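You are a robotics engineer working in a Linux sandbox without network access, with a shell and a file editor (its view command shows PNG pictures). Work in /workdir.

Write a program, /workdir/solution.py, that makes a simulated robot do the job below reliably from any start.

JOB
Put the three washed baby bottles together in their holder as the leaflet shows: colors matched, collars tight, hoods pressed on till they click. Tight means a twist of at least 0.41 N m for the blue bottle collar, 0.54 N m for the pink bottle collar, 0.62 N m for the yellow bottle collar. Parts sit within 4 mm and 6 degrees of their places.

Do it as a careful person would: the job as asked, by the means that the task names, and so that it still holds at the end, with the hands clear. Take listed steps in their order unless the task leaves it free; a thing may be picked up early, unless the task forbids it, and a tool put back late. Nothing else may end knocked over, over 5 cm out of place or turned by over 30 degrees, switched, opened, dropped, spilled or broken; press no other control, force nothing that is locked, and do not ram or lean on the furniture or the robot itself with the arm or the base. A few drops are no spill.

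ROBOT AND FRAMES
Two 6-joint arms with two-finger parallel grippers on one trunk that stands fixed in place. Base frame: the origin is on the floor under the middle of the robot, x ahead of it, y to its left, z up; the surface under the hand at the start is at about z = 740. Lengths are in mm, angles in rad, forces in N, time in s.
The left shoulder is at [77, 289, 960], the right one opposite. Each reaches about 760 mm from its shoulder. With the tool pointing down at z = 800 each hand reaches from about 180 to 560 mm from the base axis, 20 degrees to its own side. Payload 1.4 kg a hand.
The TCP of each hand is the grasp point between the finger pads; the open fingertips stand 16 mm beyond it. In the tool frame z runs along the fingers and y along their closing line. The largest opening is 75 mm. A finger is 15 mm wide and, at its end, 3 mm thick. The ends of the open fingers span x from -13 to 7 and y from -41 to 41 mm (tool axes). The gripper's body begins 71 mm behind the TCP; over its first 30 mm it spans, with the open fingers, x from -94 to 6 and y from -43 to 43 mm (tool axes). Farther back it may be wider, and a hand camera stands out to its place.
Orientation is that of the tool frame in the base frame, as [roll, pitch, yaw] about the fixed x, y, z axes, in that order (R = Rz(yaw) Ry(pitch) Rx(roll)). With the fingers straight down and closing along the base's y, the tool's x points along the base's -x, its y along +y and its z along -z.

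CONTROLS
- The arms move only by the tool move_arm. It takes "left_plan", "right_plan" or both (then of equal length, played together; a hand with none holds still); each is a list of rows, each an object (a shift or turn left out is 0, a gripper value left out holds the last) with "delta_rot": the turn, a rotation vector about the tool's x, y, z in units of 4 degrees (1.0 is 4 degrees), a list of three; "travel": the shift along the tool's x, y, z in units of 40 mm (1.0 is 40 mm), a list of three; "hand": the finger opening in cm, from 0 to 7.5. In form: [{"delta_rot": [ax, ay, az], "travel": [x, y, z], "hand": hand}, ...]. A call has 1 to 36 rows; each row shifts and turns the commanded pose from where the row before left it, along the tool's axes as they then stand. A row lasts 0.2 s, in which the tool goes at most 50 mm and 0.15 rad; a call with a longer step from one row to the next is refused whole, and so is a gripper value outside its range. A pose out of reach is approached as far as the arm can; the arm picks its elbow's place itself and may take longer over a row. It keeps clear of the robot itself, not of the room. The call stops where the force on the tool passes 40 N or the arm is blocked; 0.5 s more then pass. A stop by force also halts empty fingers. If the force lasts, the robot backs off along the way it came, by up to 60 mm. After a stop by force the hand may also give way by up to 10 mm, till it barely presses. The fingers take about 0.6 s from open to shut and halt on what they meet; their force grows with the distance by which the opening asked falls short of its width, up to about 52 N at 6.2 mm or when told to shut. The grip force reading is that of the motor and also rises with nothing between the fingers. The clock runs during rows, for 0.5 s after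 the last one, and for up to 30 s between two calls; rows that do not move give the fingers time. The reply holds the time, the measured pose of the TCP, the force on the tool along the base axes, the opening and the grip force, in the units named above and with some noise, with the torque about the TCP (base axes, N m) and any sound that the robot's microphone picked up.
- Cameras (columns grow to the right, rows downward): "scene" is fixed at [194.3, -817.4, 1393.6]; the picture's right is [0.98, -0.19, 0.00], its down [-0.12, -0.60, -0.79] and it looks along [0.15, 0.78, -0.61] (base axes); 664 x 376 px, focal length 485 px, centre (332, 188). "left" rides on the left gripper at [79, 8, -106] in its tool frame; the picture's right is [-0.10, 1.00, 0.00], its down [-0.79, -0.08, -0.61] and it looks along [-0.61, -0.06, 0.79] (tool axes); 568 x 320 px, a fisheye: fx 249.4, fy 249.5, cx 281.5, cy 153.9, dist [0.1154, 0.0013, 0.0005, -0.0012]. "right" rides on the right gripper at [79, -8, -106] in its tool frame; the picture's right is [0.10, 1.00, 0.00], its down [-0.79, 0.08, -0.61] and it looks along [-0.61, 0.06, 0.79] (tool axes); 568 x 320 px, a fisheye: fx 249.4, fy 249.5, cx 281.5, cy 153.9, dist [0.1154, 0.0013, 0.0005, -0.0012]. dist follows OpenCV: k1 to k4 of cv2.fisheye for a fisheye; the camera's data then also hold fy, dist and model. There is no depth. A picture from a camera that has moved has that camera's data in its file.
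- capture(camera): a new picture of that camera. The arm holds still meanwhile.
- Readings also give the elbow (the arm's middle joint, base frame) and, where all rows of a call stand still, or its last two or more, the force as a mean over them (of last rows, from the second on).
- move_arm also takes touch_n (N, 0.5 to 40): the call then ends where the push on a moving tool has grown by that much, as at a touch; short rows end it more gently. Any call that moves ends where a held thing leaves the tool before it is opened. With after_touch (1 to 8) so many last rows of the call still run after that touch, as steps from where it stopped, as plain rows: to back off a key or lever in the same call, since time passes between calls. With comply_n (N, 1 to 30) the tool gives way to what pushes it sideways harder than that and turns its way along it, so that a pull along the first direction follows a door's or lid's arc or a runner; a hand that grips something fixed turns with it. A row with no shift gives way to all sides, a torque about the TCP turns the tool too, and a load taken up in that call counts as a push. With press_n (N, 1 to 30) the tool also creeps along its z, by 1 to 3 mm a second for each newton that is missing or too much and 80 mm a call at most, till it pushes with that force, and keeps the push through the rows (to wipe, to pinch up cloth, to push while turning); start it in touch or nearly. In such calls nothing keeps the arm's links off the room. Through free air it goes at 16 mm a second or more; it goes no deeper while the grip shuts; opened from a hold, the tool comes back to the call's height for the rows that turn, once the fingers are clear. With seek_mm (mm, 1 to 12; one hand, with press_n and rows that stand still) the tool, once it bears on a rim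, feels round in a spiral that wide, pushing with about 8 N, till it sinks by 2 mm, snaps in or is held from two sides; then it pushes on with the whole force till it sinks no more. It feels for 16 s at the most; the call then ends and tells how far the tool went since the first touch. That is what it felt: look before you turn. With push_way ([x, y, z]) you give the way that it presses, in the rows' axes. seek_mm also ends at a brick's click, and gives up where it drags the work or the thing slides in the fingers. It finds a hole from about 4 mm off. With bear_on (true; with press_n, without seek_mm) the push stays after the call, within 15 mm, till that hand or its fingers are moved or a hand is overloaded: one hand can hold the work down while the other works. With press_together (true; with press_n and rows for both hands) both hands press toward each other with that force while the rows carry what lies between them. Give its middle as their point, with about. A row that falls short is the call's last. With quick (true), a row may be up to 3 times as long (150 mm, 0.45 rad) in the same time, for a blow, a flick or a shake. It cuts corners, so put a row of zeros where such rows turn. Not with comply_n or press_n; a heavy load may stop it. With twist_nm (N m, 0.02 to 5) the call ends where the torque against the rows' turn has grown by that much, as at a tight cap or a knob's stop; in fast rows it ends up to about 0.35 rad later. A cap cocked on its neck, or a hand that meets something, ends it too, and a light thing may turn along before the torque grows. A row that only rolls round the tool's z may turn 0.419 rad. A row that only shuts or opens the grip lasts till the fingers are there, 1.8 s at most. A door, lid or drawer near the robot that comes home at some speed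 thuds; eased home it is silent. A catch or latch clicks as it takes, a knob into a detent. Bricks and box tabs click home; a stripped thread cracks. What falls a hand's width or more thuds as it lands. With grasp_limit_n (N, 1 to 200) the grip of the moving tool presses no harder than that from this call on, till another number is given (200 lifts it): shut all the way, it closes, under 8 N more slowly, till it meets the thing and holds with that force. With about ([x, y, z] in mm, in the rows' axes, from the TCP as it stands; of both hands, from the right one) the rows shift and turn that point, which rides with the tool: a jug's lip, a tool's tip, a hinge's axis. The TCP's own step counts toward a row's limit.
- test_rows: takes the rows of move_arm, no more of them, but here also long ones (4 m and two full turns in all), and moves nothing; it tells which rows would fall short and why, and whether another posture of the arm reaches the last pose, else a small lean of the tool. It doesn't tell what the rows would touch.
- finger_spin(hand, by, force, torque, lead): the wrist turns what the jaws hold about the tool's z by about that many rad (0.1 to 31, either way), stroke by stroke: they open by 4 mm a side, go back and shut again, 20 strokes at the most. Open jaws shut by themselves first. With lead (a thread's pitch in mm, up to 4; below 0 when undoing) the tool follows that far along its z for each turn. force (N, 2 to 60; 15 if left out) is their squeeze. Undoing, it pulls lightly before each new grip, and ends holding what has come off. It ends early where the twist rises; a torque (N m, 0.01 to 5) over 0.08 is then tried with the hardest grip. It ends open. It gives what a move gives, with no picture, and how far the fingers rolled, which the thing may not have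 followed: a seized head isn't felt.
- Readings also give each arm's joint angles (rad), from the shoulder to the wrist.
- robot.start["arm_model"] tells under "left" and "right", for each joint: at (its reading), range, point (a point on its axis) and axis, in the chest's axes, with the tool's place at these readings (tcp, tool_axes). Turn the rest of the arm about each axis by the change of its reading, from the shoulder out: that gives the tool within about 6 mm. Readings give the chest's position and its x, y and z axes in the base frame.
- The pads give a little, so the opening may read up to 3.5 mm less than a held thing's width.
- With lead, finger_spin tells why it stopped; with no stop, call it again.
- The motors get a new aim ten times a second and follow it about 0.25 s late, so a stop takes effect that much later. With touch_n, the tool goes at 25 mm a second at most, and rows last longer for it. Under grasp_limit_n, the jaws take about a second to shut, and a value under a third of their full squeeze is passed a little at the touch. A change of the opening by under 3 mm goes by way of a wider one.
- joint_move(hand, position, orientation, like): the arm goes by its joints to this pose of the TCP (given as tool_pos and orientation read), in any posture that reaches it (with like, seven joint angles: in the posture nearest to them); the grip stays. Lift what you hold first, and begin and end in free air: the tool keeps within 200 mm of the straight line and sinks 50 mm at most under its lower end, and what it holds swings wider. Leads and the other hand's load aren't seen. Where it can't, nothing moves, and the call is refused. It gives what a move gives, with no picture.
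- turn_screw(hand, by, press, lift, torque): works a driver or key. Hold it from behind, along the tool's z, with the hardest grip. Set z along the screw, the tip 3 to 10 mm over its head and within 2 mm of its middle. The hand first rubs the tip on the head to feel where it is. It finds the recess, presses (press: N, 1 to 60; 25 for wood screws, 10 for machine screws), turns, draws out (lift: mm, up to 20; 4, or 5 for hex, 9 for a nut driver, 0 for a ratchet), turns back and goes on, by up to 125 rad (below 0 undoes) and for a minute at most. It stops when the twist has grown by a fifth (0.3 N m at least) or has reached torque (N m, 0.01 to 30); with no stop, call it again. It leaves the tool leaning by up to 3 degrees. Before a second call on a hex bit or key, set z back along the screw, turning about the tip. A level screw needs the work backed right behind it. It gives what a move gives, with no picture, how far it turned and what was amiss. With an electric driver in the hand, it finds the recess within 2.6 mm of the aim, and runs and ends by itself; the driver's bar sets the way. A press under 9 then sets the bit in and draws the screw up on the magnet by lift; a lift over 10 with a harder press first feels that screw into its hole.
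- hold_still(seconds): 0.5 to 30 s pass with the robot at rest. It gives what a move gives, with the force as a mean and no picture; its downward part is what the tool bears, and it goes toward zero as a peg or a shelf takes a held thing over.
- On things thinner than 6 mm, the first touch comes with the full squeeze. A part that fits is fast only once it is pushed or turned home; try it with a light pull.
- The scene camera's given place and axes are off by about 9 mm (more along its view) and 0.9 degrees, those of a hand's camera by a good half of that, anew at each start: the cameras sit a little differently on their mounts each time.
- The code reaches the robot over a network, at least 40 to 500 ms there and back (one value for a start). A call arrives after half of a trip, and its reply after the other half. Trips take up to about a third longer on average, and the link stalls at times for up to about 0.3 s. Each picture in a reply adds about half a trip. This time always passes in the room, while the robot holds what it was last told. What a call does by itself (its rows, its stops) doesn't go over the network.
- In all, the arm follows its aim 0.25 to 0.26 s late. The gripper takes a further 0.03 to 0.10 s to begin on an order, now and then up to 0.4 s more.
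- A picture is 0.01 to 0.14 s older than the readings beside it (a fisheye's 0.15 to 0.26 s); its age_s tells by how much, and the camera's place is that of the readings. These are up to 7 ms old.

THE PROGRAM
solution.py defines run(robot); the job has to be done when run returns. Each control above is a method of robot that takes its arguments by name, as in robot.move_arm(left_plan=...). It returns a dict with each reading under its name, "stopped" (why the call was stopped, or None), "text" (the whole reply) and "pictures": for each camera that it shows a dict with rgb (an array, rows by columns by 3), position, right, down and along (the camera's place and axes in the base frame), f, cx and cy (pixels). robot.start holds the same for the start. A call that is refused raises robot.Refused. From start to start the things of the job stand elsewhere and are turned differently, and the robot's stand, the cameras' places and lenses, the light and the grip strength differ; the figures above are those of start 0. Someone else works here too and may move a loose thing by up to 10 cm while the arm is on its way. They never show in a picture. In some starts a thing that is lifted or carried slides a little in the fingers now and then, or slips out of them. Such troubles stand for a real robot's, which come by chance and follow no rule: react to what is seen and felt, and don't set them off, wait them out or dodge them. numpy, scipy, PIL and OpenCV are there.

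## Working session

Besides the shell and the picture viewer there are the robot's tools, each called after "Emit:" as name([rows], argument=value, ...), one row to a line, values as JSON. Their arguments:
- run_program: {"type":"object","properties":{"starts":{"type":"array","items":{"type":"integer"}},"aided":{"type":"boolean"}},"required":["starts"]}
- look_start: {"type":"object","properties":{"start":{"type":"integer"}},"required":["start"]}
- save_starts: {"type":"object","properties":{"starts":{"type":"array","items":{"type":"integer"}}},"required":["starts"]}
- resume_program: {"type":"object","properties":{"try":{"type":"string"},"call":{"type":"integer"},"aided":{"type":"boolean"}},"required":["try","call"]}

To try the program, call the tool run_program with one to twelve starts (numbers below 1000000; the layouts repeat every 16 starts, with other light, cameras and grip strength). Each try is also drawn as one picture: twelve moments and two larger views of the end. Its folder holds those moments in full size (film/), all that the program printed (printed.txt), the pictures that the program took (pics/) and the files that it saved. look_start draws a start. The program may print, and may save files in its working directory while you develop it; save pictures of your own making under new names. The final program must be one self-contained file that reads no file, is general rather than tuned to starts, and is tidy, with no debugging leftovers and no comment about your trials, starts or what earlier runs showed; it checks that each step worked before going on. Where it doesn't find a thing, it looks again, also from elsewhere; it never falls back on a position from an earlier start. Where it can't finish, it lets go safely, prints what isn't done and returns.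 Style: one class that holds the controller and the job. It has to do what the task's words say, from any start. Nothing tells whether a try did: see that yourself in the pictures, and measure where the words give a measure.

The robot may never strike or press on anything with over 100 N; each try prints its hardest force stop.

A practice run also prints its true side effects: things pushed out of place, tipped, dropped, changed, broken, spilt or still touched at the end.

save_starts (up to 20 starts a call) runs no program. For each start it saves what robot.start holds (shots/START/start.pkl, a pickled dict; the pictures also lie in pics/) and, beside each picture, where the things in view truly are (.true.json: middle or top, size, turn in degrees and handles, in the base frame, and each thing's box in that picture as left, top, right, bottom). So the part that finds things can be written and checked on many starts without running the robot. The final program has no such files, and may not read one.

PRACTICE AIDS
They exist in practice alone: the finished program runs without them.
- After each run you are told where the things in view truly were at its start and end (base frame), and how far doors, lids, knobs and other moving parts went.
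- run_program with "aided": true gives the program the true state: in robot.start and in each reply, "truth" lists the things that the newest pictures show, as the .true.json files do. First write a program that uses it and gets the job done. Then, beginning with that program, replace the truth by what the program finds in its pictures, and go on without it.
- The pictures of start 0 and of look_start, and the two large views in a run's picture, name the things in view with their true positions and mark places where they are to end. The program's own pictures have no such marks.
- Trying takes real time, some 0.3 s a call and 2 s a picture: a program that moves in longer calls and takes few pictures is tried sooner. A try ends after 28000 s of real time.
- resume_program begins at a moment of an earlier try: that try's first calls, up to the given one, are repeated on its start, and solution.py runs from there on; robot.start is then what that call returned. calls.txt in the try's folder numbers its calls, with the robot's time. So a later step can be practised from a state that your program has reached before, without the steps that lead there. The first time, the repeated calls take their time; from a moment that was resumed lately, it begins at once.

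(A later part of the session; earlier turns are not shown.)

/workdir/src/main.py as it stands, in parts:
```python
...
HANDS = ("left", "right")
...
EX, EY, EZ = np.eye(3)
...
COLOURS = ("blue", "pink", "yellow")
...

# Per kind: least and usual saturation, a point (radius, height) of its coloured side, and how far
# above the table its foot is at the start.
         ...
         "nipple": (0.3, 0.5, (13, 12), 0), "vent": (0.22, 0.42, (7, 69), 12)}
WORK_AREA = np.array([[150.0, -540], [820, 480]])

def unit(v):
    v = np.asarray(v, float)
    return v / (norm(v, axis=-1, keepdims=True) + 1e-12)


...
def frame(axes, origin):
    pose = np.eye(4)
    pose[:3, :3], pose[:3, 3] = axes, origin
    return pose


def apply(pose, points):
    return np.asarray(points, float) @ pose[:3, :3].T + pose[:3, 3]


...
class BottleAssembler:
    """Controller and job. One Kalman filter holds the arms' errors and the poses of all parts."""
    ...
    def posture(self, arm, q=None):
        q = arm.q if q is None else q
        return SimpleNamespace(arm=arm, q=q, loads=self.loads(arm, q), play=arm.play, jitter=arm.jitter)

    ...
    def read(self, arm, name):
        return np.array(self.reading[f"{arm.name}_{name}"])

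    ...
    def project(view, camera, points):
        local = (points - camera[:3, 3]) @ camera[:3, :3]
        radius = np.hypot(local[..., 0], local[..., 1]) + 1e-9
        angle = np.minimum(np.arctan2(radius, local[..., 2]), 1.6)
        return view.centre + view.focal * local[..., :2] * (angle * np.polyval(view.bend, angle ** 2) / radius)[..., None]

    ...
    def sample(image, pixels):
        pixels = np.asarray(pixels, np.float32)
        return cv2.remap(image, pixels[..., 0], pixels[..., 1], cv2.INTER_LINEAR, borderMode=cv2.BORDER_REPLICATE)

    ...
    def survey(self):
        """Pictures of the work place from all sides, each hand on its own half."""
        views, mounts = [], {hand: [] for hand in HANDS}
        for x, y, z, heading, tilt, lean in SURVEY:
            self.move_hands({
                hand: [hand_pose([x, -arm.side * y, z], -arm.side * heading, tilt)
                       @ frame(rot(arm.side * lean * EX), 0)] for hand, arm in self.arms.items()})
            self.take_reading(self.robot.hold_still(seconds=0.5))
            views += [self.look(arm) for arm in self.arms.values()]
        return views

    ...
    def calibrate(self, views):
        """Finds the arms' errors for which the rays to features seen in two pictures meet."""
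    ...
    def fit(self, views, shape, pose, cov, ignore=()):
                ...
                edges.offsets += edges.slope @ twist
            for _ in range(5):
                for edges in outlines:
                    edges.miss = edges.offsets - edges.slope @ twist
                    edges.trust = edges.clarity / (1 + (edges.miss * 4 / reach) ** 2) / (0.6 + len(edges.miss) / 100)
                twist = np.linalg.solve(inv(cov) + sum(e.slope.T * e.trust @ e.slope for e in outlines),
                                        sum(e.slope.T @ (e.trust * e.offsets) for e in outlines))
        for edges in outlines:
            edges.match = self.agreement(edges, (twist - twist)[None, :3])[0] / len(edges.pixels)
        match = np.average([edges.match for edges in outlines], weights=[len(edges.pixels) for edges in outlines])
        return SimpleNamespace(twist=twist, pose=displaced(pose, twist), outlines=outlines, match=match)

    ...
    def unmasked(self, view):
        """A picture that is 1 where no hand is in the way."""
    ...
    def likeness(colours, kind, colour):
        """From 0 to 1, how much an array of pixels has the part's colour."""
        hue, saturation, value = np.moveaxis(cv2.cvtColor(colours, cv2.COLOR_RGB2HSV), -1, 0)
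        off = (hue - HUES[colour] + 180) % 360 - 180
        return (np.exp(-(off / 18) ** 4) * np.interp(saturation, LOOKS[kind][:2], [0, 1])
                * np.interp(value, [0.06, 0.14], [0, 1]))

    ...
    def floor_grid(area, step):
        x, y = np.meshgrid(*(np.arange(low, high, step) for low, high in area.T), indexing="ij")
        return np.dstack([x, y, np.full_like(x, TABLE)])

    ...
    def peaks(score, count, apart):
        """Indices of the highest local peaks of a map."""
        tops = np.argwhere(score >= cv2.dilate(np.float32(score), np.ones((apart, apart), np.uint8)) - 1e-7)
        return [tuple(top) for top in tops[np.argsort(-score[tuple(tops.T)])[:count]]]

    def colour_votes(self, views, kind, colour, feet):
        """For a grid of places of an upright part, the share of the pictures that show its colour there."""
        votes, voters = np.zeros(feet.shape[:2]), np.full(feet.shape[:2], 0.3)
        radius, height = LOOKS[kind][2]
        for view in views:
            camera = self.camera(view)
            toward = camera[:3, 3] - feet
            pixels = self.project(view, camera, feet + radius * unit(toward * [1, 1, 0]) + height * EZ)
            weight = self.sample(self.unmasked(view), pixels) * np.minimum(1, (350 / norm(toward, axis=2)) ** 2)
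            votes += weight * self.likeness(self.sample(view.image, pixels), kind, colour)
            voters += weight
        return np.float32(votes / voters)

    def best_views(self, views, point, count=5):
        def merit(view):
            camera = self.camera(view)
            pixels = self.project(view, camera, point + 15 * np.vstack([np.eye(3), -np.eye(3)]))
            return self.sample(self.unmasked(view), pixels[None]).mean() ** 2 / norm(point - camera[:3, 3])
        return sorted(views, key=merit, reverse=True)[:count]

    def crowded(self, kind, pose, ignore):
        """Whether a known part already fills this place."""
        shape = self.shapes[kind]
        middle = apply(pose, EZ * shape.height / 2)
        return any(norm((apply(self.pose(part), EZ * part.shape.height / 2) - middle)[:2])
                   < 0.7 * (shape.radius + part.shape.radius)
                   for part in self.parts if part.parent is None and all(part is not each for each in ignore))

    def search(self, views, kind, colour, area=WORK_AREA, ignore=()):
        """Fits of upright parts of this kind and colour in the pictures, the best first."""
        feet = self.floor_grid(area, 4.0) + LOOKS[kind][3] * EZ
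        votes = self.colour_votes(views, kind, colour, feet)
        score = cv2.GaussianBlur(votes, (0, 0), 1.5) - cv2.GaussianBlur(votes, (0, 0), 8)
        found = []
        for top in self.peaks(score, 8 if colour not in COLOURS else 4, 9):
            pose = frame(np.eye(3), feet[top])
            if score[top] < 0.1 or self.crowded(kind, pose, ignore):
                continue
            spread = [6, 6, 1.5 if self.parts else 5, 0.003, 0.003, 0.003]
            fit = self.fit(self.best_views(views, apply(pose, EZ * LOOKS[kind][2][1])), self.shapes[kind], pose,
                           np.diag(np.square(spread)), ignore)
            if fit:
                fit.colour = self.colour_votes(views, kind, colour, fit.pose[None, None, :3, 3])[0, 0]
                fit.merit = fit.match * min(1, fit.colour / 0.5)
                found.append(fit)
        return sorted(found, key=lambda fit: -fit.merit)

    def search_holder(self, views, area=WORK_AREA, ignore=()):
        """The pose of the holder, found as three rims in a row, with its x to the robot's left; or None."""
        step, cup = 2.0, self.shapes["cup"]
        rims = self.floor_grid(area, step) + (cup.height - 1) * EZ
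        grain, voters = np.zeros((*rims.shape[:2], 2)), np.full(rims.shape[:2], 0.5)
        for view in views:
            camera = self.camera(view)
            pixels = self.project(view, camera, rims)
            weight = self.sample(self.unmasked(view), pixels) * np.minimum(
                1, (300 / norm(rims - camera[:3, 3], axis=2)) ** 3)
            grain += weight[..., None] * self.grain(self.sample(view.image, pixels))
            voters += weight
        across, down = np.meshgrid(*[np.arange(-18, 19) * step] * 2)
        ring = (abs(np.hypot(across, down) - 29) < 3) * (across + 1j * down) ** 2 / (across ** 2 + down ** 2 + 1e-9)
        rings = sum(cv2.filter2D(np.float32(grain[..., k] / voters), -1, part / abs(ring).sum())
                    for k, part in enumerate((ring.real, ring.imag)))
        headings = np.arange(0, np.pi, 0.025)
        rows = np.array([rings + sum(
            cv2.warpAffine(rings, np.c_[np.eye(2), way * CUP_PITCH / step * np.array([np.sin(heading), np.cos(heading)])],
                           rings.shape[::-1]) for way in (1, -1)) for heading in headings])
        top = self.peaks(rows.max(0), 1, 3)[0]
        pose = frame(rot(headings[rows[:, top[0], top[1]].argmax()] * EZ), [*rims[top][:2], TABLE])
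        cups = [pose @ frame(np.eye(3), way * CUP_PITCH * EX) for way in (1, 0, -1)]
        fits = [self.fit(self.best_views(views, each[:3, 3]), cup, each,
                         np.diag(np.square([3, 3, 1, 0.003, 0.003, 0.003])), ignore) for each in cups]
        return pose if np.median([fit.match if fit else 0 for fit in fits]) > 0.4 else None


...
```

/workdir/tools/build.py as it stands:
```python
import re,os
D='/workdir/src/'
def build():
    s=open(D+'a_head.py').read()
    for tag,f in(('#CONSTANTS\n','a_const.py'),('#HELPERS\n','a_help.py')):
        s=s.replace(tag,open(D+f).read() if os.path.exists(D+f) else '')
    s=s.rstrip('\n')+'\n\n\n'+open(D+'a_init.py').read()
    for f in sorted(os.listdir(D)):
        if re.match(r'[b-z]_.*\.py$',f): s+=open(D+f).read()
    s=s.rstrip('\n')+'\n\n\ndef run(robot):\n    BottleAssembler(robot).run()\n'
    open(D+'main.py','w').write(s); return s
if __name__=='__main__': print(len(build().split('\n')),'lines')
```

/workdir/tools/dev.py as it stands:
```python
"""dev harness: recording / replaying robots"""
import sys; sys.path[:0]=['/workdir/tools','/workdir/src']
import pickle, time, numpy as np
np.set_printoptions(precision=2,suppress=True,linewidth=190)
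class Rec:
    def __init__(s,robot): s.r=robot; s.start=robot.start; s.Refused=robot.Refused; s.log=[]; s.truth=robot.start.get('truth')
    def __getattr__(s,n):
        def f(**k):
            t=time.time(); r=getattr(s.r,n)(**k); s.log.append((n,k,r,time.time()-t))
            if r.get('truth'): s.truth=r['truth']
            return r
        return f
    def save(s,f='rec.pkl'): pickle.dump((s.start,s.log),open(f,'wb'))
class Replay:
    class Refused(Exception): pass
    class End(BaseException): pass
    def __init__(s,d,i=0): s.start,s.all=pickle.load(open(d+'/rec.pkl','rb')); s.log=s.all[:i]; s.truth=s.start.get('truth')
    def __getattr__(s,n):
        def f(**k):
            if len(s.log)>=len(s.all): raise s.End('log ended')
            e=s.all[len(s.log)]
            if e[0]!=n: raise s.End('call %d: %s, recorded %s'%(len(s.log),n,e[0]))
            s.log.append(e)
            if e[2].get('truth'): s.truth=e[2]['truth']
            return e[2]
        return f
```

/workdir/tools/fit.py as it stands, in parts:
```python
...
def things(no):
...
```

Emit:
run_program(starts=[1,3,4,8,10,11,13,14,15,5])

```text
start 1: the program ran to its end; ended at 44 s after 40 calls; force stops 0; side effects: none; picture: runs/021_start1/film.png
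truly, at the start (base frame, mm): bottle holder middle [515.0, 48.0, 758.0], turned -92.0 degrees; blue baby bottle middle [545.0, 322.0, 792.0], turned -168.0 degrees; bottle vent middle [502.0, -133.0, 789.0], turned -97.0 degrees; bottle nipple middle [607.0, 107.0, 758.0], turned 134.0 degrees; pink baby bottle middle [630.0, 205.0, 792.0], turned 176.0 degrees; bottle vent middle [560.0, -140.0, 789.0], turned -97.0 degrees; bottle nipple middle [409.0, 174.0, 758.0], turned -126.0 degrees; yellow baby bottle middle [418.0, 267.0, 792.0], turned 153.0 degrees; bottle vent middle [617.0, -146.0, 789.0], turned -97.0 degrees; bottle nipple middle [360.0, -122.0, 758.0], turned 13.0 degrees; blue bottle collar middle [343.0, 43.0, 750.0], turned -89.0 degrees; blue bottle hood middle [419.0, 80.0, 764.0], turned 26.0 degrees; pink bottle collar middle [324.0, 201.0, 750.0], turned -111.0 degrees; pink bottle hood middle [384.0, -49.0, 764.0], turned 67.0 degrees; yellow bottle collar middle [321.0, 114.0, 750.0], turned -83.0 degrees; yellow bottle hood middle [352.0, -209.0, 764.0], turned -159.0 degrees
truly, at the end (base frame, mm): bottle holder middle [515.0, 48.0, 758.0], turned -92.0 degrees; blue baby bottle middle [545.0, 322.0, 792.0], turned -168.0 degrees; bottle vent middle [502.0, -133.0, 789.0], turned -97.0 degrees; bottle nipple middle [607.0, 107.0, 758.0], turned 134.0 degrees; pink baby bottle middle [630.0, 205.0, 792.0], turned 176.0 degrees; bottle vent middle [560.0, -140.0, 789.0], turned -97.0 degrees; bottle nipple middle [409.0, 174.0, 758.0], turned -126.0 degrees; yellow baby bottle middle [418.0, 267.0, 792.0], turned 153.0 degrees; bottle vent middle [617.0, -146.0, 789.0], turned -97.0 degrees; bottle nipple middle [360.0, -122.0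, 758.0], turned 13.0 degrees; blue bottle collar middle [343.0, 43.0, 750.0], turned -89.0 degrees; blue bottle hood middle [419.0, 80.0, 764.0], turned 26.0 degrees; pink bottle collar middle [324.0, 201.0, 750.0], turned -111.0 degrees; pink bottle hood middle [384.0, -49.0, 764.0], turned 67.0 degrees; yellow bottle collar middle [321.0, 114.0, 750.0], turned -83.0 degrees; yellow bottle hood middle [352.0, -209.0, 764.0], turned -159.0 degrees

start 3: the program ran to its end; ended at 43 s after 40 calls; force stops 0; side effects: none; picture: runs/021_start3/film.png
truly, at the start (base frame, mm): bottle holder middle [468.0, -93.0, 758.0], turned -92.0 degrees; blue baby bottle middle [401.0, 215.0, 792.0], turned -62.0 degrees; bottle vent middle [418.0, -342.0, 789.0], turned -68.0 degrees; bottle nipple middle [243.0, 82.0, 758.0], turned 42.0 degrees; pink baby bottle middle [552.0, 96.0, 792.0], turned -116.0 degrees; bottle vent middle [472.0, -320.0, 789.0], turned -68.0 degrees; bottle nipple middle [589.0, -65.0, 758.0], turned 43.0 degrees; yellow baby bottle middle [458.0, 118.0, 792.0], turned 59.0 degrees; bottle vent middle [526.0, -298.0, 789.0], turned -68.0 degrees; bottle nipple middle [269.0, 13.0, 758.0], turned 159.0 degrees; blue bottle collar middle [383.0, -25.0, 750.0], turned -94.0 degrees; blue bottle hood middle [305.0, -332.0, 764.0], turned 2.0 degrees; pink bottle collar middle [335.0, 117.0, 750.0], turned -122.0 degrees; pink bottle hood middle [366.0, -161.0, 764.0], turned -108.0 degrees; yellow bottle collar middle [289.0, -54.0, 750.0], turned -104.0 degrees; yellow bottle hood middle [276.0, -205.0, 764.0], turned 0.0 degrees
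truly, at the end (base frame, mm): bottle holder middle [468.0, -93.0, 758.0], turned -92.0 degrees; blue baby bottle middle [401.0, 215.0, 792.0], turned -62.0 degrees; bottle vent middle [418.0, -342.0, 789.0], turned -68.0 degrees; bottle nipple middle [243.0, 82.0, 758.0], turned 42.0 degrees; pink baby bottle middle [552.0, 96.0, 792.0], turned -116.0 degrees; bottle vent middle [472.0, -320.0, 789.0], turned -68.0 degrees; bottle nipple middle [589.0, -65.0, 758.0], turned 43.0 degrees; yellow baby bottle middle [458.0, 118.0, 792.0], turned 59.0 degrees; bottle vent middle [526.0, -298.0, 789.0], turned -68.0 degrees; bottle nipple middle [269.0, 13.0, 758.0], turned 159.0 degrees; blue bottle collar middle [383.0, -25.0, 750.0], turned -94.0 degrees; blue bottle hood middle [305.0, -332.0, 764.0], turned 2.0 degrees; pink bottle collar middle [335.0, 117.0, 750.0], turned -122.0 degrees; pink bottle hood middle [366.0, -161.0, 764.0], turned -108.0 degrees; yellow bottle collar middle [289.0, -54.0, 750.0], turned -104.0 degrees; yellow bottle hood middle [276.0, -205.0, 764.0], turned 0.0 degrees

start 4: the program ran to its end; ended at 43 s after 40 calls; force stops 0; side effects: none; picture: runs/021_start4/film.png
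truly, at the start (base frame, mm): bottle holder middle [462.0, 209.0, 758.0], turned -98.0 degrees; blue baby bottle middle [570.0, 129.0, 792.0], turned -171.0 degrees; bottle vent middle [398.0, -108.0, 789.0], turned -87.0 degrees; bottle nipple middle [252.0, 233.0, 758.0], turned -119.0 degrees; pink baby bottle middle [641.0, 351.0, 792.0], turned -179.0 degrees; bottle vent middle [456.0, -105.0, 789.0], turned -87.0 degrees; bottle nipple middle [297.0, 337.0, 758.0], turned 75.0 degrees; yellow baby bottle middle [358.0, 251.0, 792.0], turned -87.0 degrees; bottle vent middle [514.0, -101.0, 789.0], turned -87.0 degrees; bottle nipple middle [243.0, 92.0, 758.0], turned -13.0 degrees; blue bottle collar middle [315.0, 43.0, 750.0], turned -95.0 degrees; blue bottle hood middle [282.0, -54.0, 764.0], turned 65.0 degrees; pink bottle collar middle [355.0, 160.0, 750.0], turned -88.0 degrees; pink bottle hood middle [425.0, 22.0, 764.0], turned -52.0 degrees; yellow bottle collar middle [269.0, 163.0, 750.0], turned -78.0 degrees; yellow bottle hood middle [572.0, 16.0, 764.0], turned -32.0 degrees
truly, at the end (base frame, mm): bottle holder middle [462.0, 209.0, 758.0], turned -98.0 degrees; blue baby bottle middle [570.0, 129.0, 792.0], turned -171.0 degrees; bottle vent middle [398.0, -108.0, 789.0], turned -87.0 degrees; bottle nipple middle [252.0, 233.0, 758.0], turned -119.0 degrees; pink baby bottle middle [641.0, 351.0, 792.0], turned -179.0 degrees; bottle vent middle [456.0, -105.0, 789.0], turned -87.0 degrees; bottle nipple middle [297.0, 337.0, 758.0], turned 75.0 degrees; yellow baby bottle middle [358.0, 251.0, 792.0], turned -87.0 degrees; bottle vent middle [514.0, -101.0, 789.0], turned -87.0 degrees; bottle nipple middle [243.0, 92.0,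 758.0], turned -13.0 degrees; blue bottle collar middle [315.0, 43.0, 750.0], turned -95.0 degrees; blue bottle hood middle [282.0, -54.0, 764.0], turned 65.0 degrees; pink bottle collar middle [355.0, 160.0, 750.0], turned -88.0 degrees; pink bottle hood middle [425.0, 22.0, 764.0], turned -52.0 degrees; yellow bottle collar middle [269.0, 163.0, 750.0], turned -78.0 degrees; yellow bottle hood middle [572.0, 16.0, 764.0], turned -32.0 degrees

start 8: the program ran to its end; ended at 56 s after 40 calls; force stops 0; side effects: none; picture: runs/021_start8/film.png
truly, at the start (base frame, mm): bottle holder middle [600.0, -86.0, 758.0], turned -90.0 degrees; blue baby bottle middle [633.0, 95.0, 792.0], turned 88.0 degrees; bottle vent middle [533.0, -363.0, 789.0], turned -90.0 degrees; bottle nipple middle [509.0, 67.0, 758.0], turned -1.0 degrees; pink baby bottle middle [400.0, 166.0, 792.0], turned -62.0 degrees; bottle vent middle [591.0, -363.0, 789.0], turned -90.0 degrees; bottle nipple middle [680.0, -27.0, 758.0], turned -69.0 degrees; yellow baby bottle middle [557.0, 176.0, 792.0], turned -32.0 degrees; bottle vent middle [649.0, -362.0, 789.0], turned -90.0 degrees; bottle nipple middle [438.0, -266.0, 758.0], turned 17.0 degrees; blue bottle collar middle [380.0, -92.0, 750.0], turned -97.0 degrees; blue bottle hood middle [361.0, -313.0, 764.0], turned -163.0 degrees; pink bottle collar middle [432.0, 69.0, 750.0], turned -89.0 degrees; pink bottle hood middle [493.0, -149.0, 764.0], turned -170.0 degrees; yellow bottle collar middle [364.0, -6.0, 750.0], turned -94.0 degrees; yellow bottle hood middle [481.0, -43.0, 764.0], turned 24.0 degrees
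truly, at the end (base frame, mm): bottle holder middle [600.0, -86.0, 758.0], turned -90.0 degrees; blue baby bottle middle [633.0, 95.0, 792.0], turned 88.0 degrees; bottle vent middle [533.0, -363.0, 789.0], turned -90.0 degrees; bottle nipple middle [509.0, 67.0, 758.0], turned -1.0 degrees; pink baby bottle middle [400.0, 166.0, 792.0], turned -62.0 degrees; bottle vent middle [591.0, -363.0, 789.0], turned -90.0 degrees; bottle nipple middle [680.0, -27.0, 758.0], turned -69.0 degrees; yellow baby bottle middle [557.0, 176.0, 792.0], turned -32.0 degrees; bottle vent middle [649.0, -362.0, 789.0], turned -90.0 degrees; bottle nipple middle [438.0, -266.0, 758.0], turned 17.0 degrees; blue bottle collar middle [380.0, -92.0, 750.0], turned -97.0 degrees; blue bottle hood middle [361.0, -313.0, 764.0], turned -163.0 degrees; pink bottle collar middle [432.0, 69.0, 750.0], turned -89.0 degrees; pink bottle hood middle [493.0, -149.0, 764.0], turned -170.0 degrees; yellow bottle collar middle [364.0, -6.0, 750.0], turned -94.0 degrees; yellow bottle hood middle [481.0, -43.0, 764.0], turned 24.0 degrees

start 10: the program ran to its end; ended at 55 s after 40 calls; force stops 0; side effects: none; picture: runs/021_start10/film.png
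truly, at the start (base frame, mm): bottle holder middle [536.0, -20.0, 758.0], turned -86.0 degrees; blue baby bottle middle [523.0, 243.0, 792.0], turned -80.0 degrees; bottle vent middle [498.0, -235.0, 789.0], turned -76.0 degrees; bottle nipple middle [406.0, 105.0, 758.0], turned 111.0 degrees; pink baby bottle middle [609.0, 211.0, 792.0], turned -45.0 degrees; bottle vent middle [554.0, -221.0, 789.0], turned -76.0 degrees; bottle nipple middle [627.0, -42.0, 758.0], turned 145.0 degrees; yellow baby bottle middle [398.0, 198.0, 792.0], turned 99.0 degrees; bottle vent middle [611.0, -207.0, 789.0], turned -76.0 degrees; bottle nipple middle [446.0, 39.0, 758.0], turned 152.0 degrees; blue bottle collar middle [347.0, -49.0, 750.0], turned -89.0 degrees; blue bottle hood middle [377.0, -205.0, 764.0], turned -67.0 degrees; pink bottle collar middle [331.0, 112.0, 750.0], turned -65.0 degrees; pink bottle hood middle [414.0, -91.0, 764.0], turned 90.0 degrees; yellow bottle collar middle [350.0, 21.0, 750.0], turned -75.0 degrees; yellow bottle hood middle [286.0, -131.0, 764.0], turned 20.0 degrees
truly, at the end (base frame, mm): bottle holder middle [536.0, -20.0, 758.0], turned -86.0 degrees; blue baby bottle middle [523.0, 243.0, 792.0], turned -80.0 degrees; bottle vent middle [498.0, -235.0, 789.0], turned -76.0 degrees; bottle nipple middle [406.0, 105.0, 758.0], turned 111.0 degrees; pink baby bottle middle [609.0, 211.0, 792.0], turned -45.0 degrees; bottle vent middle [554.0, -221.0, 789.0], turned -76.0 degrees; bottle nipple middle [627.0, -42.0, 758.0], turned 145.0 degrees; yellow baby bottle middle [398.0, 198.0, 792.0], turned 99.0 degrees; bottle vent middle [611.0, -207.0, 789.0], turned -76.0 degrees; bottle nipple middle [446.0, 39.0, 758.0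], turned 152.0 degrees; blue bottle collar middle [347.0, -49.0, 750.0], turned -89.0 degrees; blue bottle hood middle [377.0, -205.0, 764.0], turned -67.0 degrees; pink bottle collar middle [331.0, 112.0, 750.0], turned -65.0 degrees; pink bottle hood middle [414.0, -91.0, 764.0], turned 90.0 degrees; yellow bottle collar middle [350.0, 21.0, 750.0], turned -75.0 degrees; yellow bottle hood middle [286.0, -131.0, 764.0], turned 20.0 degrees

start 11: the program ran to its end; ended at 48 s after 40 calls; force stops 0; side effects: none; picture: runs/021_start11/film.png
truly, at the start (base frame, mm): bottle holder middle [588.0, 72.0, 758.0], turned -100.0 degrees; blue baby bottle middle [468.0, 224.0, 792.0], turned -83.0 degrees; bottle vent middle [517.0, -144.0, 789.0], turned -100.0 degrees; bottle nipple middle [462.0, 104.0, 758.0], turned -45.0 degrees; pink baby bottle middle [610.0, 274.0, 792.0], turned 135.0 degrees; bottle vent middle [574.0, -155.0, 789.0], turned -100.0 degrees; bottle nipple middle [397.0, -86.0, 758.0], turned -13.0 degrees; yellow baby bottle middle [378.0, 317.0, 792.0], turned -128.0 degrees; bottle vent middle [631.0, -165.0, 789.0], turned -100.0 degrees; bottle nipple middle [307.0, 155.0, 758.0], turned 35.0 degrees; blue bottle collar middle [304.0, -18.0, 750.0], turned -70.0 degrees; blue bottle hood middle [436.0, -227.0, 764.0], turned -83.0 degrees; pink bottle collar middle [359.0, 225.0, 750.0], turned -92.0 degrees; pink bottle hood middle [439.0, 21.0, 764.0], turned 151.0 degrees; yellow bottle collar middle [365.0, 88.0, 750.0], turned -93.0 degrees; yellow bottle hood middle [316.0, -178.0, 764.0], turned 148.0 degrees
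truly, at the end (base frame, mm): bottle holder middle [588.0, 72.0, 758.0], turned -100.0 degrees; blue baby bottle middle [468.0, 224.0, 792.0], turned -83.0 degrees; bottle vent middle [517.0, -144.0, 789.0], turned -100.0 degrees; bottle nipple middle [462.0, 104.0, 758.0], turned -45.0 degrees; pink baby bottle middle [610.0, 274.0, 792.0], turned 135.0 degrees; bottle vent middle [574.0, -155.0, 789.0], turned -100.0 degrees; bottle nipple middle [397.0, -86.0, 758.0], turned -13.0 degrees; yellow baby bottle middle [378.0, 317.0, 792.0], turned -128.0 degrees; bottle vent middle [631.0, -165.0, 789.0], turned -100.0 degrees; bottle nipple middle [307.0, 155.0, 758.0], turned 35.0 degrees; blue bottle collar middle [304.0, -18.0, 750.0], turned -70.0 degrees; blue bottle hood middle [436.0, -227.0, 764.0], turned -83.0 degrees; pink bottle collar middle [359.0, 225.0, 750.0], turned -92.0 degrees; pink bottle hood middle [439.0, 21.0, 764.0], turned 151.0 degrees; yellow bottle collar middle [365.0, 88.0, 750.0], turned -93.0 degrees; yellow bottle hood middle [316.0, -178.0, 764.0], turned 148.0 degrees

start 13: the program ran to its end; ended at 50 s after 40 calls; force stops 0; side effects: none; picture: runs/021_start13/film.png
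truly, at the start (base frame, mm): bottle holder middle [514.0, 50.0, 758.0], turned -89.0 degrees; blue baby bottle middle [457.0, 243.0, 792.0], turned 124.0 degrees; bottle vent middle [434.0, -213.0, 789.0], turned -85.0 degrees; bottle nipple middle [420.0, 157.0, 758.0], turned -89.0 degrees; pink baby bottle middle [549.0, 235.0, 792.0], turned -113.0 degrees; bottle vent middle [492.0, -208.0, 789.0], turned -85.0 degrees; bottle nipple middle [249.0, 173.0, 758.0], turned 68.0 degrees; yellow baby bottle middle [260.0, 290.0, 792.0], turned -110.0 degrees; bottle vent middle [550.0, -203.0, 789.0], turned -85.0 degrees; bottle nipple middle [634.0, 324.0, 758.0], turned -153.0 degrees; blue bottle collar middle [282.0, 46.0, 750.0], turned -84.0 degrees; blue bottle hood middle [346.0, -199.0, 764.0], turned -43.0 degrees; pink bottle collar middle [375.0, 292.0, 750.0], turned -80.0 degrees; pink bottle hood middle [393.0, -48.0, 764.0], turned 131.0 degrees; yellow bottle collar middle [316.0, 126.0, 750.0], turned -83.0 degrees; yellow bottle hood middle [414.0, 55.0, 764.0], turned 14.0 degrees
truly, at the end (base frame, mm): bottle holder middle [514.0, 50.0, 758.0], turned -89.0 degrees; blue baby bottle middle [457.0, 243.0, 792.0], turned 124.0 degrees; bottle vent middle [434.0, -213.0, 789.0], turned -85.0 degrees; bottle nipple middle [420.0, 157.0, 758.0], turned -89.0 degrees; pink baby bottle middle [549.0, 235.0, 792.0], turned -113.0 degrees; bottle vent middle [492.0, -208.0, 789.0], turned -85.0 degrees; bottle nipple middle [249.0, 173.0, 758.0], turned 68.0 degrees; yellow baby bottle middle [260.0, 290.0, 792.0], turned -110.0 degrees; bottle vent middle [550.0, -203.0, 789.0], turned -85.0 degrees; bottle nipple middle [634.0, 324.0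, 758.0], turned -153.0 degrees; blue bottle collar middle [282.0, 46.0, 750.0], turned -84.0 degrees; blue bottle hood middle [346.0, -199.0, 764.0], turned -43.0 degrees; pink bottle collar middle [375.0, 292.0, 750.0], turned -80.0 degrees; pink bottle hood middle [393.0, -48.0, 764.0], turned 131.0 degrees; yellow bottle collar middle [316.0, 126.0, 750.0], turned -83.0 degrees; yellow bottle hood middle [414.0, 55.0, 764.0], turned 14.0 degrees

start 14: the program ran to its end; ended at 51 s after 40 calls; force stops 0; side effects: none; picture: runs/021_start14/film.png
truly, at the start (base frame, mm): bottle holder middle [550.0, 14.0, 758.0], turned -90.0 degrees; blue baby bottle middle [437.0, 157.0, 792.0], turned 72.0 degrees; bottle vent middle [466.0, -190.0, 789.0], turned -116.0 degrees; bottle nipple middle [392.0, -159.0, 758.0], turned 2.0 degrees; pink baby bottle middle [565.0, 211.0, 792.0], turned -80.0 degrees; bottle vent middle [518.0, -216.0, 789.0], turned -116.0 degrees; bottle nipple middle [313.0, 252.0, 758.0], turned -172.0 degrees; yellow baby bottle middle [414.0, 257.0, 792.0], turned -25.0 degrees; bottle vent middle [569.0, -242.0, 789.0], turned -116.0 degrees; bottle nipple middle [634.0, 108.0, 758.0], turned -15.0 degrees; blue bottle collar middle [331.0, -6.0, 750.0], turned -77.0 degrees; blue bottle hood middle [331.0, -233.0, 764.0], turned -60.0 degrees; pink bottle collar middle [351.0, 165.0, 750.0], turned -67.0 degrees; pink bottle hood middle [450.0, -5.0, 764.0], turned 9.0 degrees; yellow bottle collar middle [347.0, 82.0, 750.0], turned -100.0 degrees; yellow bottle hood middle [307.0, -133.0, 764.0], turned 16.0 degrees
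truly, at the end (base frame, mm): bottle holder middle [550.0, 14.0, 758.0], turned -90.0 degrees; blue baby bottle middle [437.0, 157.0, 792.0], turned 72.0 degrees; bottle vent middle [466.0, -190.0, 789.0], turned -116.0 degrees; bottle nipple middle [392.0, -159.0, 758.0], turned 2.0 degrees; pink baby bottle middle [565.0, 211.0, 792.0], turned -80.0 degrees; bottle vent middle [518.0, -216.0, 789.0], turned -116.0 degrees; bottle nipple middle [313.0, 252.0, 758.0], turned -172.0 degrees; yellow baby bottle middle [414.0, 257.0, 792.0], turned -25.0 degrees; bottle vent middle [569.0, -242.0, 789.0], turned -116.0 degrees; bottle nipple middle [634.0, 108.0, 758.0], turned -15.0 degrees; blue bottle collar middle [331.0, -6.0, 750.0], turned -77.0 degrees; blue bottle hood middle [331.0, -233.0, 764.0], turned -60.0 degrees; pink bottle collar middle [351.0, 165.0, 750.0], turned -67.0 degrees; pink bottle hood middle [450.0, -5.0, 764.0], turned 9.0 degrees; yellow bottle collar middle [347.0, 82.0, 750.0], turned -100.0 degrees; yellow bottle hood middle [307.0, -133.0, 764.0], turned 16.0 degrees

start 15: the program ran to its end; ended at 57 s after 40 calls; force stops 0; side effects: none; picture: runs/021_start15/film.png
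truly, at the start (base frame, mm): bottle holder middle [625.0, 20.0, 758.0], turned -80.0 degrees; blue baby bottle middle [470.0, 79.0, 792.0], turned 175.0 degrees; bottle vent middle [481.0, -169.0, 789.0], turned -93.0 degrees; bottle nipple middle [427.0, 276.0, 758.0], turned 30.0 degrees; pink baby bottle middle [596.0, 221.0, 792.0], turned 13.0 degrees; bottle vent middle [539.0, -172.0, 789.0], turned -93.0 degrees; bottle nipple middle [493.0, 270.0, 758.0], turned 100.0 degrees; yellow baby bottle middle [513.0, 201.0, 792.0], turned -155.0 degrees; bottle vent middle [597.0, -174.0, 789.0], turned -93.0 degrees; bottle nipple middle [454.0, -6.0, 758.0], turned 16.0 degrees; blue bottle collar middle [358.0, -17.0, 750.0], turned -104.0 degrees; blue bottle hood middle [399.0, -205.0, 764.0], turned 170.0 degrees; pink bottle collar middle [429.0, 191.0, 750.0], turned -103.0 degrees; pink bottle hood middle [481.0, -81.0, 764.0], turned -102.0 degrees; yellow bottle collar middle [356.0, 107.0, 750.0], turned -86.0 degrees; yellow bottle hood middle [351.0, -116.0, 764.0], turned -148.0 degrees
truly, at the end (base frame, mm): bottle holder middle [625.0, 20.0, 758.0], turned -80.0 degrees; blue baby bottle middle [470.0, 79.0, 792.0], turned 175.0 degrees; bottle vent middle [481.0, -169.0, 789.0], turned -93.0 degrees; bottle nipple middle [427.0, 276.0, 758.0], turned 30.0 degrees; pink baby bottle middle [596.0, 221.0, 792.0], turned 13.0 degrees; bottle vent middle [539.0, -172.0, 789.0], turned -93.0 degrees; bottle nipple middle [493.0, 270.0, 758.0], turned 100.0 degrees; yellow baby bottle middle [513.0, 201.0, 792.0], turned -155.0 degrees; bottle vent middle [597.0, -174.0, 789.0], turned -93.0 degrees; bottle nipple middle [454.0, -6.0, 758.0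], turned 16.0 degrees; blue bottle collar middle [358.0, -17.0, 750.0], turned -104.0 degrees; blue bottle hood middle [399.0, -205.0, 764.0], turned 170.0 degrees; pink bottle collar middle [429.0, 191.0, 750.0], turned -103.0 degrees; pink bottle hood middle [481.0, -81.0, 764.0], turned -102.0 degrees; yellow bottle collar middle [356.0, 107.0, 750.0], turned -86.0 degrees; yellow bottle hood middle [351.0, -116.0, 764.0], turned -148.0 degrees

start 5: the program ran to its end; ended at 40 s after 40 calls; force stops 0; side effects: none; picture: runs/021_start5/film.png
truly, at the start (base frame, mm): bottle holder middle [557.0, -4.0, 758.0], turned -85.0 degrees; blue baby bottle middle [399.0, 276.0, 792.0], turned 142.0 degrees; bottle vent middle [470.0, -251.0, 789.0], turned -88.0 degrees; bottle nipple middle [277.0, -12.0, 758.0], turned 4.0 degrees; pink baby bottle middle [634.0, 256.0, 792.0], turned -93.0 degrees; bottle vent middle [528.0, -250.0, 789.0], turned -88.0 degrees; bottle nipple middle [455.0, 62.0, 758.0], turned -2.0 degrees; yellow baby bottle middle [507.0, 260.0, 792.0], turned 18.0 degrees; bottle vent middle [586.0, -248.0, 789.0], turned -88.0 degrees; bottle nipple middle [534.0, 178.0, 758.0], turned -176.0 degrees; blue bottle collar middle [396.0, -26.0, 750.0], turned -90.0 degrees; blue bottle hood middle [372.0, -238.0, 764.0], turned 100.0 degrees; pink bottle collar middle [441.0, 152.0, 750.0], turned -109.0 degrees; pink bottle hood middle [426.0, -101.0, 764.0], turned 40.0 degrees; yellow bottle collar middle [364.0, 186.0, 750.0], turned -71.0 degrees; yellow bottle hood middle [284.0, -137.0, 764.0], turned 93.0 degrees
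truly, at the end (base frame, mm): bottle holder middle [557.0, -4.0, 758.0], turned -85.0 degrees; blue baby bottle middle [399.0, 276.0, 792.0], turned 142.0 degrees; bottle vent middle [470.0, -251.0, 789.0], turned -88.0 degrees; bottle nipple middle [277.0, -12.0, 758.0], turned 4.0 degrees; pink baby bottle middle [634.0, 256.0, 792.0], turned -93.0 degrees; bottle vent middle [528.0, -250.0, 789.0], turned -88.0 degrees; bottle nipple middle [455.0, 62.0, 758.0], turned -2.0 degrees; yellow baby bottle middle [507.0, 260.0, 792.0], turned 18.0 degrees; bottle vent middle [586.0, -248.0, 789.0], turned -88.0 degrees; bottle nipple middle [534.0, 178.0, 758.0], turned -176.0 degrees; blue bottle collar middle [396.0, -26.0, 750.0], turned -90.0 degrees; blue bottle hood middle [372.0, -238.0, 764.0], turned 100.0 degrees; pink bottle collar middle [441.0, 152.0, 750.0], turned -109.0 degrees; pink bottle hood middle [426.0, -101.0, 764.0], turned 40.0 degrees; yellow bottle collar middle [364.0, 186.0, 750.0], turned -71.0 degrees; yellow bottle hood middle [284.0, -137.0, 764.0], turned 93.0 degrees
```

```bash
cd /workdir
cat > tools/cal.py <<'E'
import sys,glob; sys.path.insert(0,'/workdir/tools')
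from dev import *
from main import *
for s in map(int,sys.argv[1:]):
    R=Replay(glob.glob(f'/workdir/runs/02[01]_start{s}')[0]); a=BottleAssembler(R); V=a.survey(); t=time.process_time(); a.calibrate(V)
    print(s,'cpu %.1f'%(time.process_time()-t),'jitter rms',np.sqrt(np.mean([a.mean[v.posture.jitter]**2 for v in V],0))*57.3)
    a.robot=None; pickle.dump((a,V),open(f'/tmp/cal{s}.pkl','wb'))
E
export OMP_NUM_THREADS=1 OPENBLAS_NUM_THREADS=1; (python tools/cal.py 1 3 4 5 8 &  python tools/cal.py 10 11 13 14 15; wait); ls -la /tmp/cal1.pkl; df -h /tmp | tail -1
```

```text
10 cpu 4.3 jitter rms [0.01 0.   0.   0.01 0.01 0.01]
11 cpu 3.9 jitter rms [0.01 0.   0.   0.01 0.01 0.01]
13 cpu 4.4 jitter rms [0.02 0.   0.   0.01 0.01 0.01]
14 cpu 3.8 jitter rms [0.01 0.   0.   0.01 0.01 0.01]
15 cpu 4.1 jitter rms [0.02 0.   0.   0.01 0.02 0.01]
1 cpu 5.0 jitter rms [0.01 0.   0.01 0.01 0.01 0.01]
3 cpu 3.5 jitter rms [0.01 0.   0.   0.01 0.01 0.01]
4 cpu 3.9 jitter rms [0.01 0.   0.   0.01 0.01 0.01]
5 cpu 5.1 jitter rms [0.01 0.01 0.01 0.01 0.01 0.01]
8 cpu 3.5 jitter rms [0.02 0.   0.   0.01 0.01 0.01]
-rw-r--r-- 1 agent agent 73488789 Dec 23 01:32 /tmp/cal1.pkl
/dev/vda        252G  3.9G   78G   5% /
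```

```bash
cd /workdir; python - <<'E'
import re
s=open('src/a_const.py').read()
i=s.index('# Per kind: least'); j=s.index('WORK_AREA')
s=s[:i]+'''WANTED = ([(kind, colour) for kind in ("bottle", "collar", "hood") for colour in COLOURS]
          + 3 * [("vent", "green"), ("nipple", "amber")])

# Per kind: points of its surface (radius toward the eye, height, 1 where it has the part's colour);
# the least and the usual saturation; how well its outline usually matches; its foot over the table.
SPOTS = {"bottle": [(26, 63, 1), (26, 40, 0), (20, 87, 0)], "collar": [(23, 10, 1), (-18, 19, 1), (0, 45, 0)],
         "hood": [(24, 12, 1), (22, 30, 1), (0, 38, 1)], "nipple": [(12, 8, 1), (0, 14, 1), (0, 55, 0)],
         "vent": [(5, 71, 1), (12, 65, 1)]}
SATURATION = {"bottle": (0.22, 0.42), "collar": (0.22, 0.42), "hood": (0.08, 0.2), "nipple": (0.3, 0.5),
              "vent": (0.22, 0.42)}
USUAL_MATCH = {"bottle": 0.62, "collar": 0.85, "hood": 0.85, "nipple": 0.7, "vent": 0.55, "cup": 0.7}
STAND = {"vent": 12.0}
'''+s[j:]
open('src/a_const.py','w').write(s)
s=open('src/f_search.py').read()
s=s.replace("LOOKS[kind][:2]","SATURATION[kind]")
i=s.index('    def colour_votes'); j=s.index('    def best_views')
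s=s[:i]+'''    def colour_votes(self, views, kind, colour, feet):
        """For a grid of places of an upright part, the share of the pictures that show its colours there."""
        votes, voters = np.zeros((2, len(SPOTS[kind]), *feet.shape[:2]))
        for view in views:
            camera = self.camera(view)
            toward = camera[:3, 3] - feet
            level, nearness = unit(toward * [1, 1, 0]), np.minimum(1, (350 / norm(toward, axis=2)) ** 2)
            like = self.likeness(view.image, kind, colour)
            for k, (radius, height, coloured) in enumerate(SPOTS[kind]):
                pixels = self.project(view, camera, feet + radius * level + height * EZ)
                weight = self.sample(self.unmasked(view), pixels) * nearness
                votes[k] += weight * abs(1 - coloured - self.sample(like, pixels))
                voters[k] += weight
        shares = votes / (voters + 0.3)
        coloured = np.array(SPOTS[kind])[:, 2] > 0
        return np.float32(shares[coloured].min(0) * np.minimum(1, 2 * shares[~coloured].min(0, initial=1)))

'''+s[j:]
i=s.index('    def search(self'); j=s.index('    def search_holder')
s=s[:i]+'''    def search(self, views, kind, colour, area=WORK_AREA, ignore=()):
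        """Fits of upright parts of this kind and colour in the pictures, each with a merit of up to about 1."""
        feet = self.floor_grid(area, 4.0) + STAND.get(kind, 0) * EZ
        votes = self.colour_votes(views, kind, colour, feet)
        score = cv2.GaussianBlur(votes, (0, 0), 1.5) - cv2.GaussianBlur(votes, (0, 0), 8)
        found, tried = [], 0
        for top in self.peaks(score, 20, 13):
            pose = frame(np.eye(3), feet[top])
            if score[top] < 0.08 or tried > 2 + 2 * WANTED.count((kind, colour)) or self.crowded(kind, pose, ignore):
                continue
            tried += 1
            spread = [6, 6, 1.5 if self.parts else 5, 0.003, 0.003, 0.003]
            fit = self.fit(self.best_views(views, apply(pose, EZ * SPOTS[kind][0][1])), self.shapes[kind], pose,
                           np.diag(np.square(spread)), ignore)
            if fit:
                fit.kind, fit.colour = kind, colour
                fit.votes = self.colour_votes(views, kind, colour, fit.pose[None, None, :3, 3])[0, 0]
                fit.merit = fit.match / USUAL_MATCH[kind] * min(1, fit.votes / 0.5) ** 0.5
                found.append(fit)
        return found

'''+s[j:]
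open('src/f_search.py','w').write(s)
s=open('src/d_pictures.py').read().replace("views, mounts = [], {hand: [] for hand in HANDS}","views = []"); open('src/d_pictures.py','w').write(s)
s=open('src/e_parts.py').read().replace("(twist - twist)[None, :3]","np.zeros((1, 3))"); open('src/e_parts.py','w').write(s)
E
python tools/build.py
cat > tools/evalsearch.py <<'E'
import sys; sys.path.insert(0,'/workdir/tools')
from dev import *
from main import *
from fit import things
for s in map(int,sys.argv[1:]):
    a,V=pickle.load(open(f'/tmp/cal{s}.pkl','rb')); TH=things(s); t=time.process_time(); out=[]
    for kind,c in sorted(set(WANTED)):
        tr=np.array([p for k,p,nm in TH if k==kind and (c not in COLOURS or c in nm)]); hit=0
        for f in a.search(V,kind,c):
            d=norm((tr-f.pose[:3,3])[:,:2],axis=1).min(); near=min(TH,key=lambda t:norm((t[1]-f.pose[:3,3])[:2]))
            out.append((s,kind,c,d<25,f.match,f.votes,f.merit,f.pose[:3,3],near[2] if norm((near[1]-f.pose[:3,3])[:2])<40 else '-')); hit+=d<25
        if hit!=len(tr): print(s,'missed',kind,c,hit)
    print(s,'cpu %.1f'%(time.process_time()-t),len(out)); pickle.dump(out,open(f'/tmp/srch{s}.pkl','wb'))
E
export OMP_NUM_THREADS=1 OPENBLAS_NUM_THREADS=1; (python tools/evalsearch.py 0 1 2 3 4 5 6 7 &  python tools/evalsearch.py 8 9 10 11 12 13 14 15; wait) | tr '\n' ';'
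cat > /tmp/st.py <<'E'
import pickle,numpy as np
np.set_printoptions(precision=2,suppress=True,linewidth=190)
O=sum([pickle.load(open(f'/tmp/srch{s}.pkl','rb')) for s in range(16)],[])
for kc in sorted({o[1:3] for o in O}):
    T=[o for o in O if o[1:3]==kc and o[3]]; F=sorted([o for o in O if o[1:3]==kc and not o[3]],key=lambda o:-o[6])
    print(kc,'true merit',np.sort([o[6] for o in T])[:4],'med %.2f'%np.median([o[6] for o in T]),'votes min %.2f'%min(o[5] for o in T),'false',[(o[0],'%.2f %.2f %.2f'%o[4:7],o[8][:14]) for o in F[:3]])
E
python /tmp/st.py
```

```text
831 lines
8 missed collar blue 2;8 cpu 30.7 48;9 cpu 32.4 47;10 cpu 31.2 47;11 missed collar yellow 2;11 cpu 31.3 45;12 missed bottle yellow 0;12 cpu 25.6 43;13 missed collar blue 2;13 missed nipple amber 2;13 cpu 27.0 45;14 cpu 24.1 43;15 cpu 23.2 43;0 cpu 35.0 51;1 missed collar blue 2;1 cpu 32.6 46;2 missed nipple amber 2;2 cpu 30.5 48;3 cpu 33.4 50;4 cpu 30.5 49;5 cpu 22.5 46;6 missed nipple amber 2;6 cpu 26.7 49;7 cpu 28.0 48;('bottle', 'blue') true merit [0.91 0.91 0.92 0.97] med 1.07 votes min 0.90 false [(11, '0.27 0.49 0.44', 'blue bottle co'), (5, '0.22 0.54 0.36', 'blue bottle co'), (11, '0.25 0.34 0.33', 'blue bottle co')]
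('bottle', 'pink') true merit [0.76 0.83 0.89 0.89] med 1.06 votes min 0.62 false [(3, '0.23 0.35 0.31', 'pink bottle co'), (10, '0.23 0.31 0.29', 'pink bottle co'), (6, '0.22 0.27 0.26', '-')]
('bottle', 'yellow') true merit [0.98 0.98 1.04 1.05] med 1.12 votes min 0.61 false [(5, '0.22 0.57 0.35', '-'), (14, '0.18 0.52 0.29', '-'), (2, '0.19 0.31 0.24', '-')]
('collar', 'blue') true merit [0.1  0.22 0.23 0.97] med 0.98 votes min 0.20 false [(9, '0.44 0.37 0.45', 'blue bottle ho'), (5, '0.43 0.32 0.41', 'blue bottle ho'), (4, '0.41 0.29 0.36', 'blue bottle ho')]
('collar', 'pink') true merit [0.69 0.8  0.86 0.88] med 0.99 votes min 0.42 false [(13, '0.50 0.24 0.41', 'pink bottle ho'), (10, '0.50 0.19 0.36', 'pink bottle ho'), (2, '0.56 0.14 0.35', 'pink bottle ho')]
('collar', 'yellow') true merit [0.16 0.9  0.94 1.  ] med 1.04 votes min 0.44 false [(8, '0.83 0.57 0.97', '-'), (6, '0.79 0.89 0.93', '-'), (3, '0.83 0.43 0.90', '-')]
('hood', 'blue') true merit [0.11 0.55 0.7  0.78] med 0.88 votes min 0.01 false [(5, '0.69 0.60 0.81', 'blue bottle co'), (9, '0.67 0.79 0.79', 'blue bottle co'), (6, '0.61 0.65 0.72', 'blue bottle co')]
('hood', 'pink') true merit [0.63 0.72 0.82 0.82] med 0.96 votes min 0.19 false [(9, '0.69 0.41 0.74', 'pink bottle co'), (1, '0.70 0.38 0.72', 'pink bottle co'), (13, '0.61 0.47 0.69', 'pink bottle co')]
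('hood', 'yellow') true merit [0.43 0.92 0.94 1.01] med 1.07 votes min 0.35 false [(11, '0.72 0.64 0.85', 'yellow bottle '), (12, '0.70 0.80 0.82', 'yellow bottle '), (1, '0.71 0.46 0.80', 'yellow bottle ')]
('nipple', 'amber') true merit [0.79 0.83 0.85 0.85] med 1.06 votes min 0.63 false [(3, '0.53 0.52 0.75', 'yellow bottle '), (3, '0.51 0.49 0.73', 'yellow bottle '), (1, '0.53 0.44 0.70', 'yellow bottle ')]
('vent', 'green') true merit [0.88 0.89 0.91 0.92] med 1.03 votes min 0.57 false []
```

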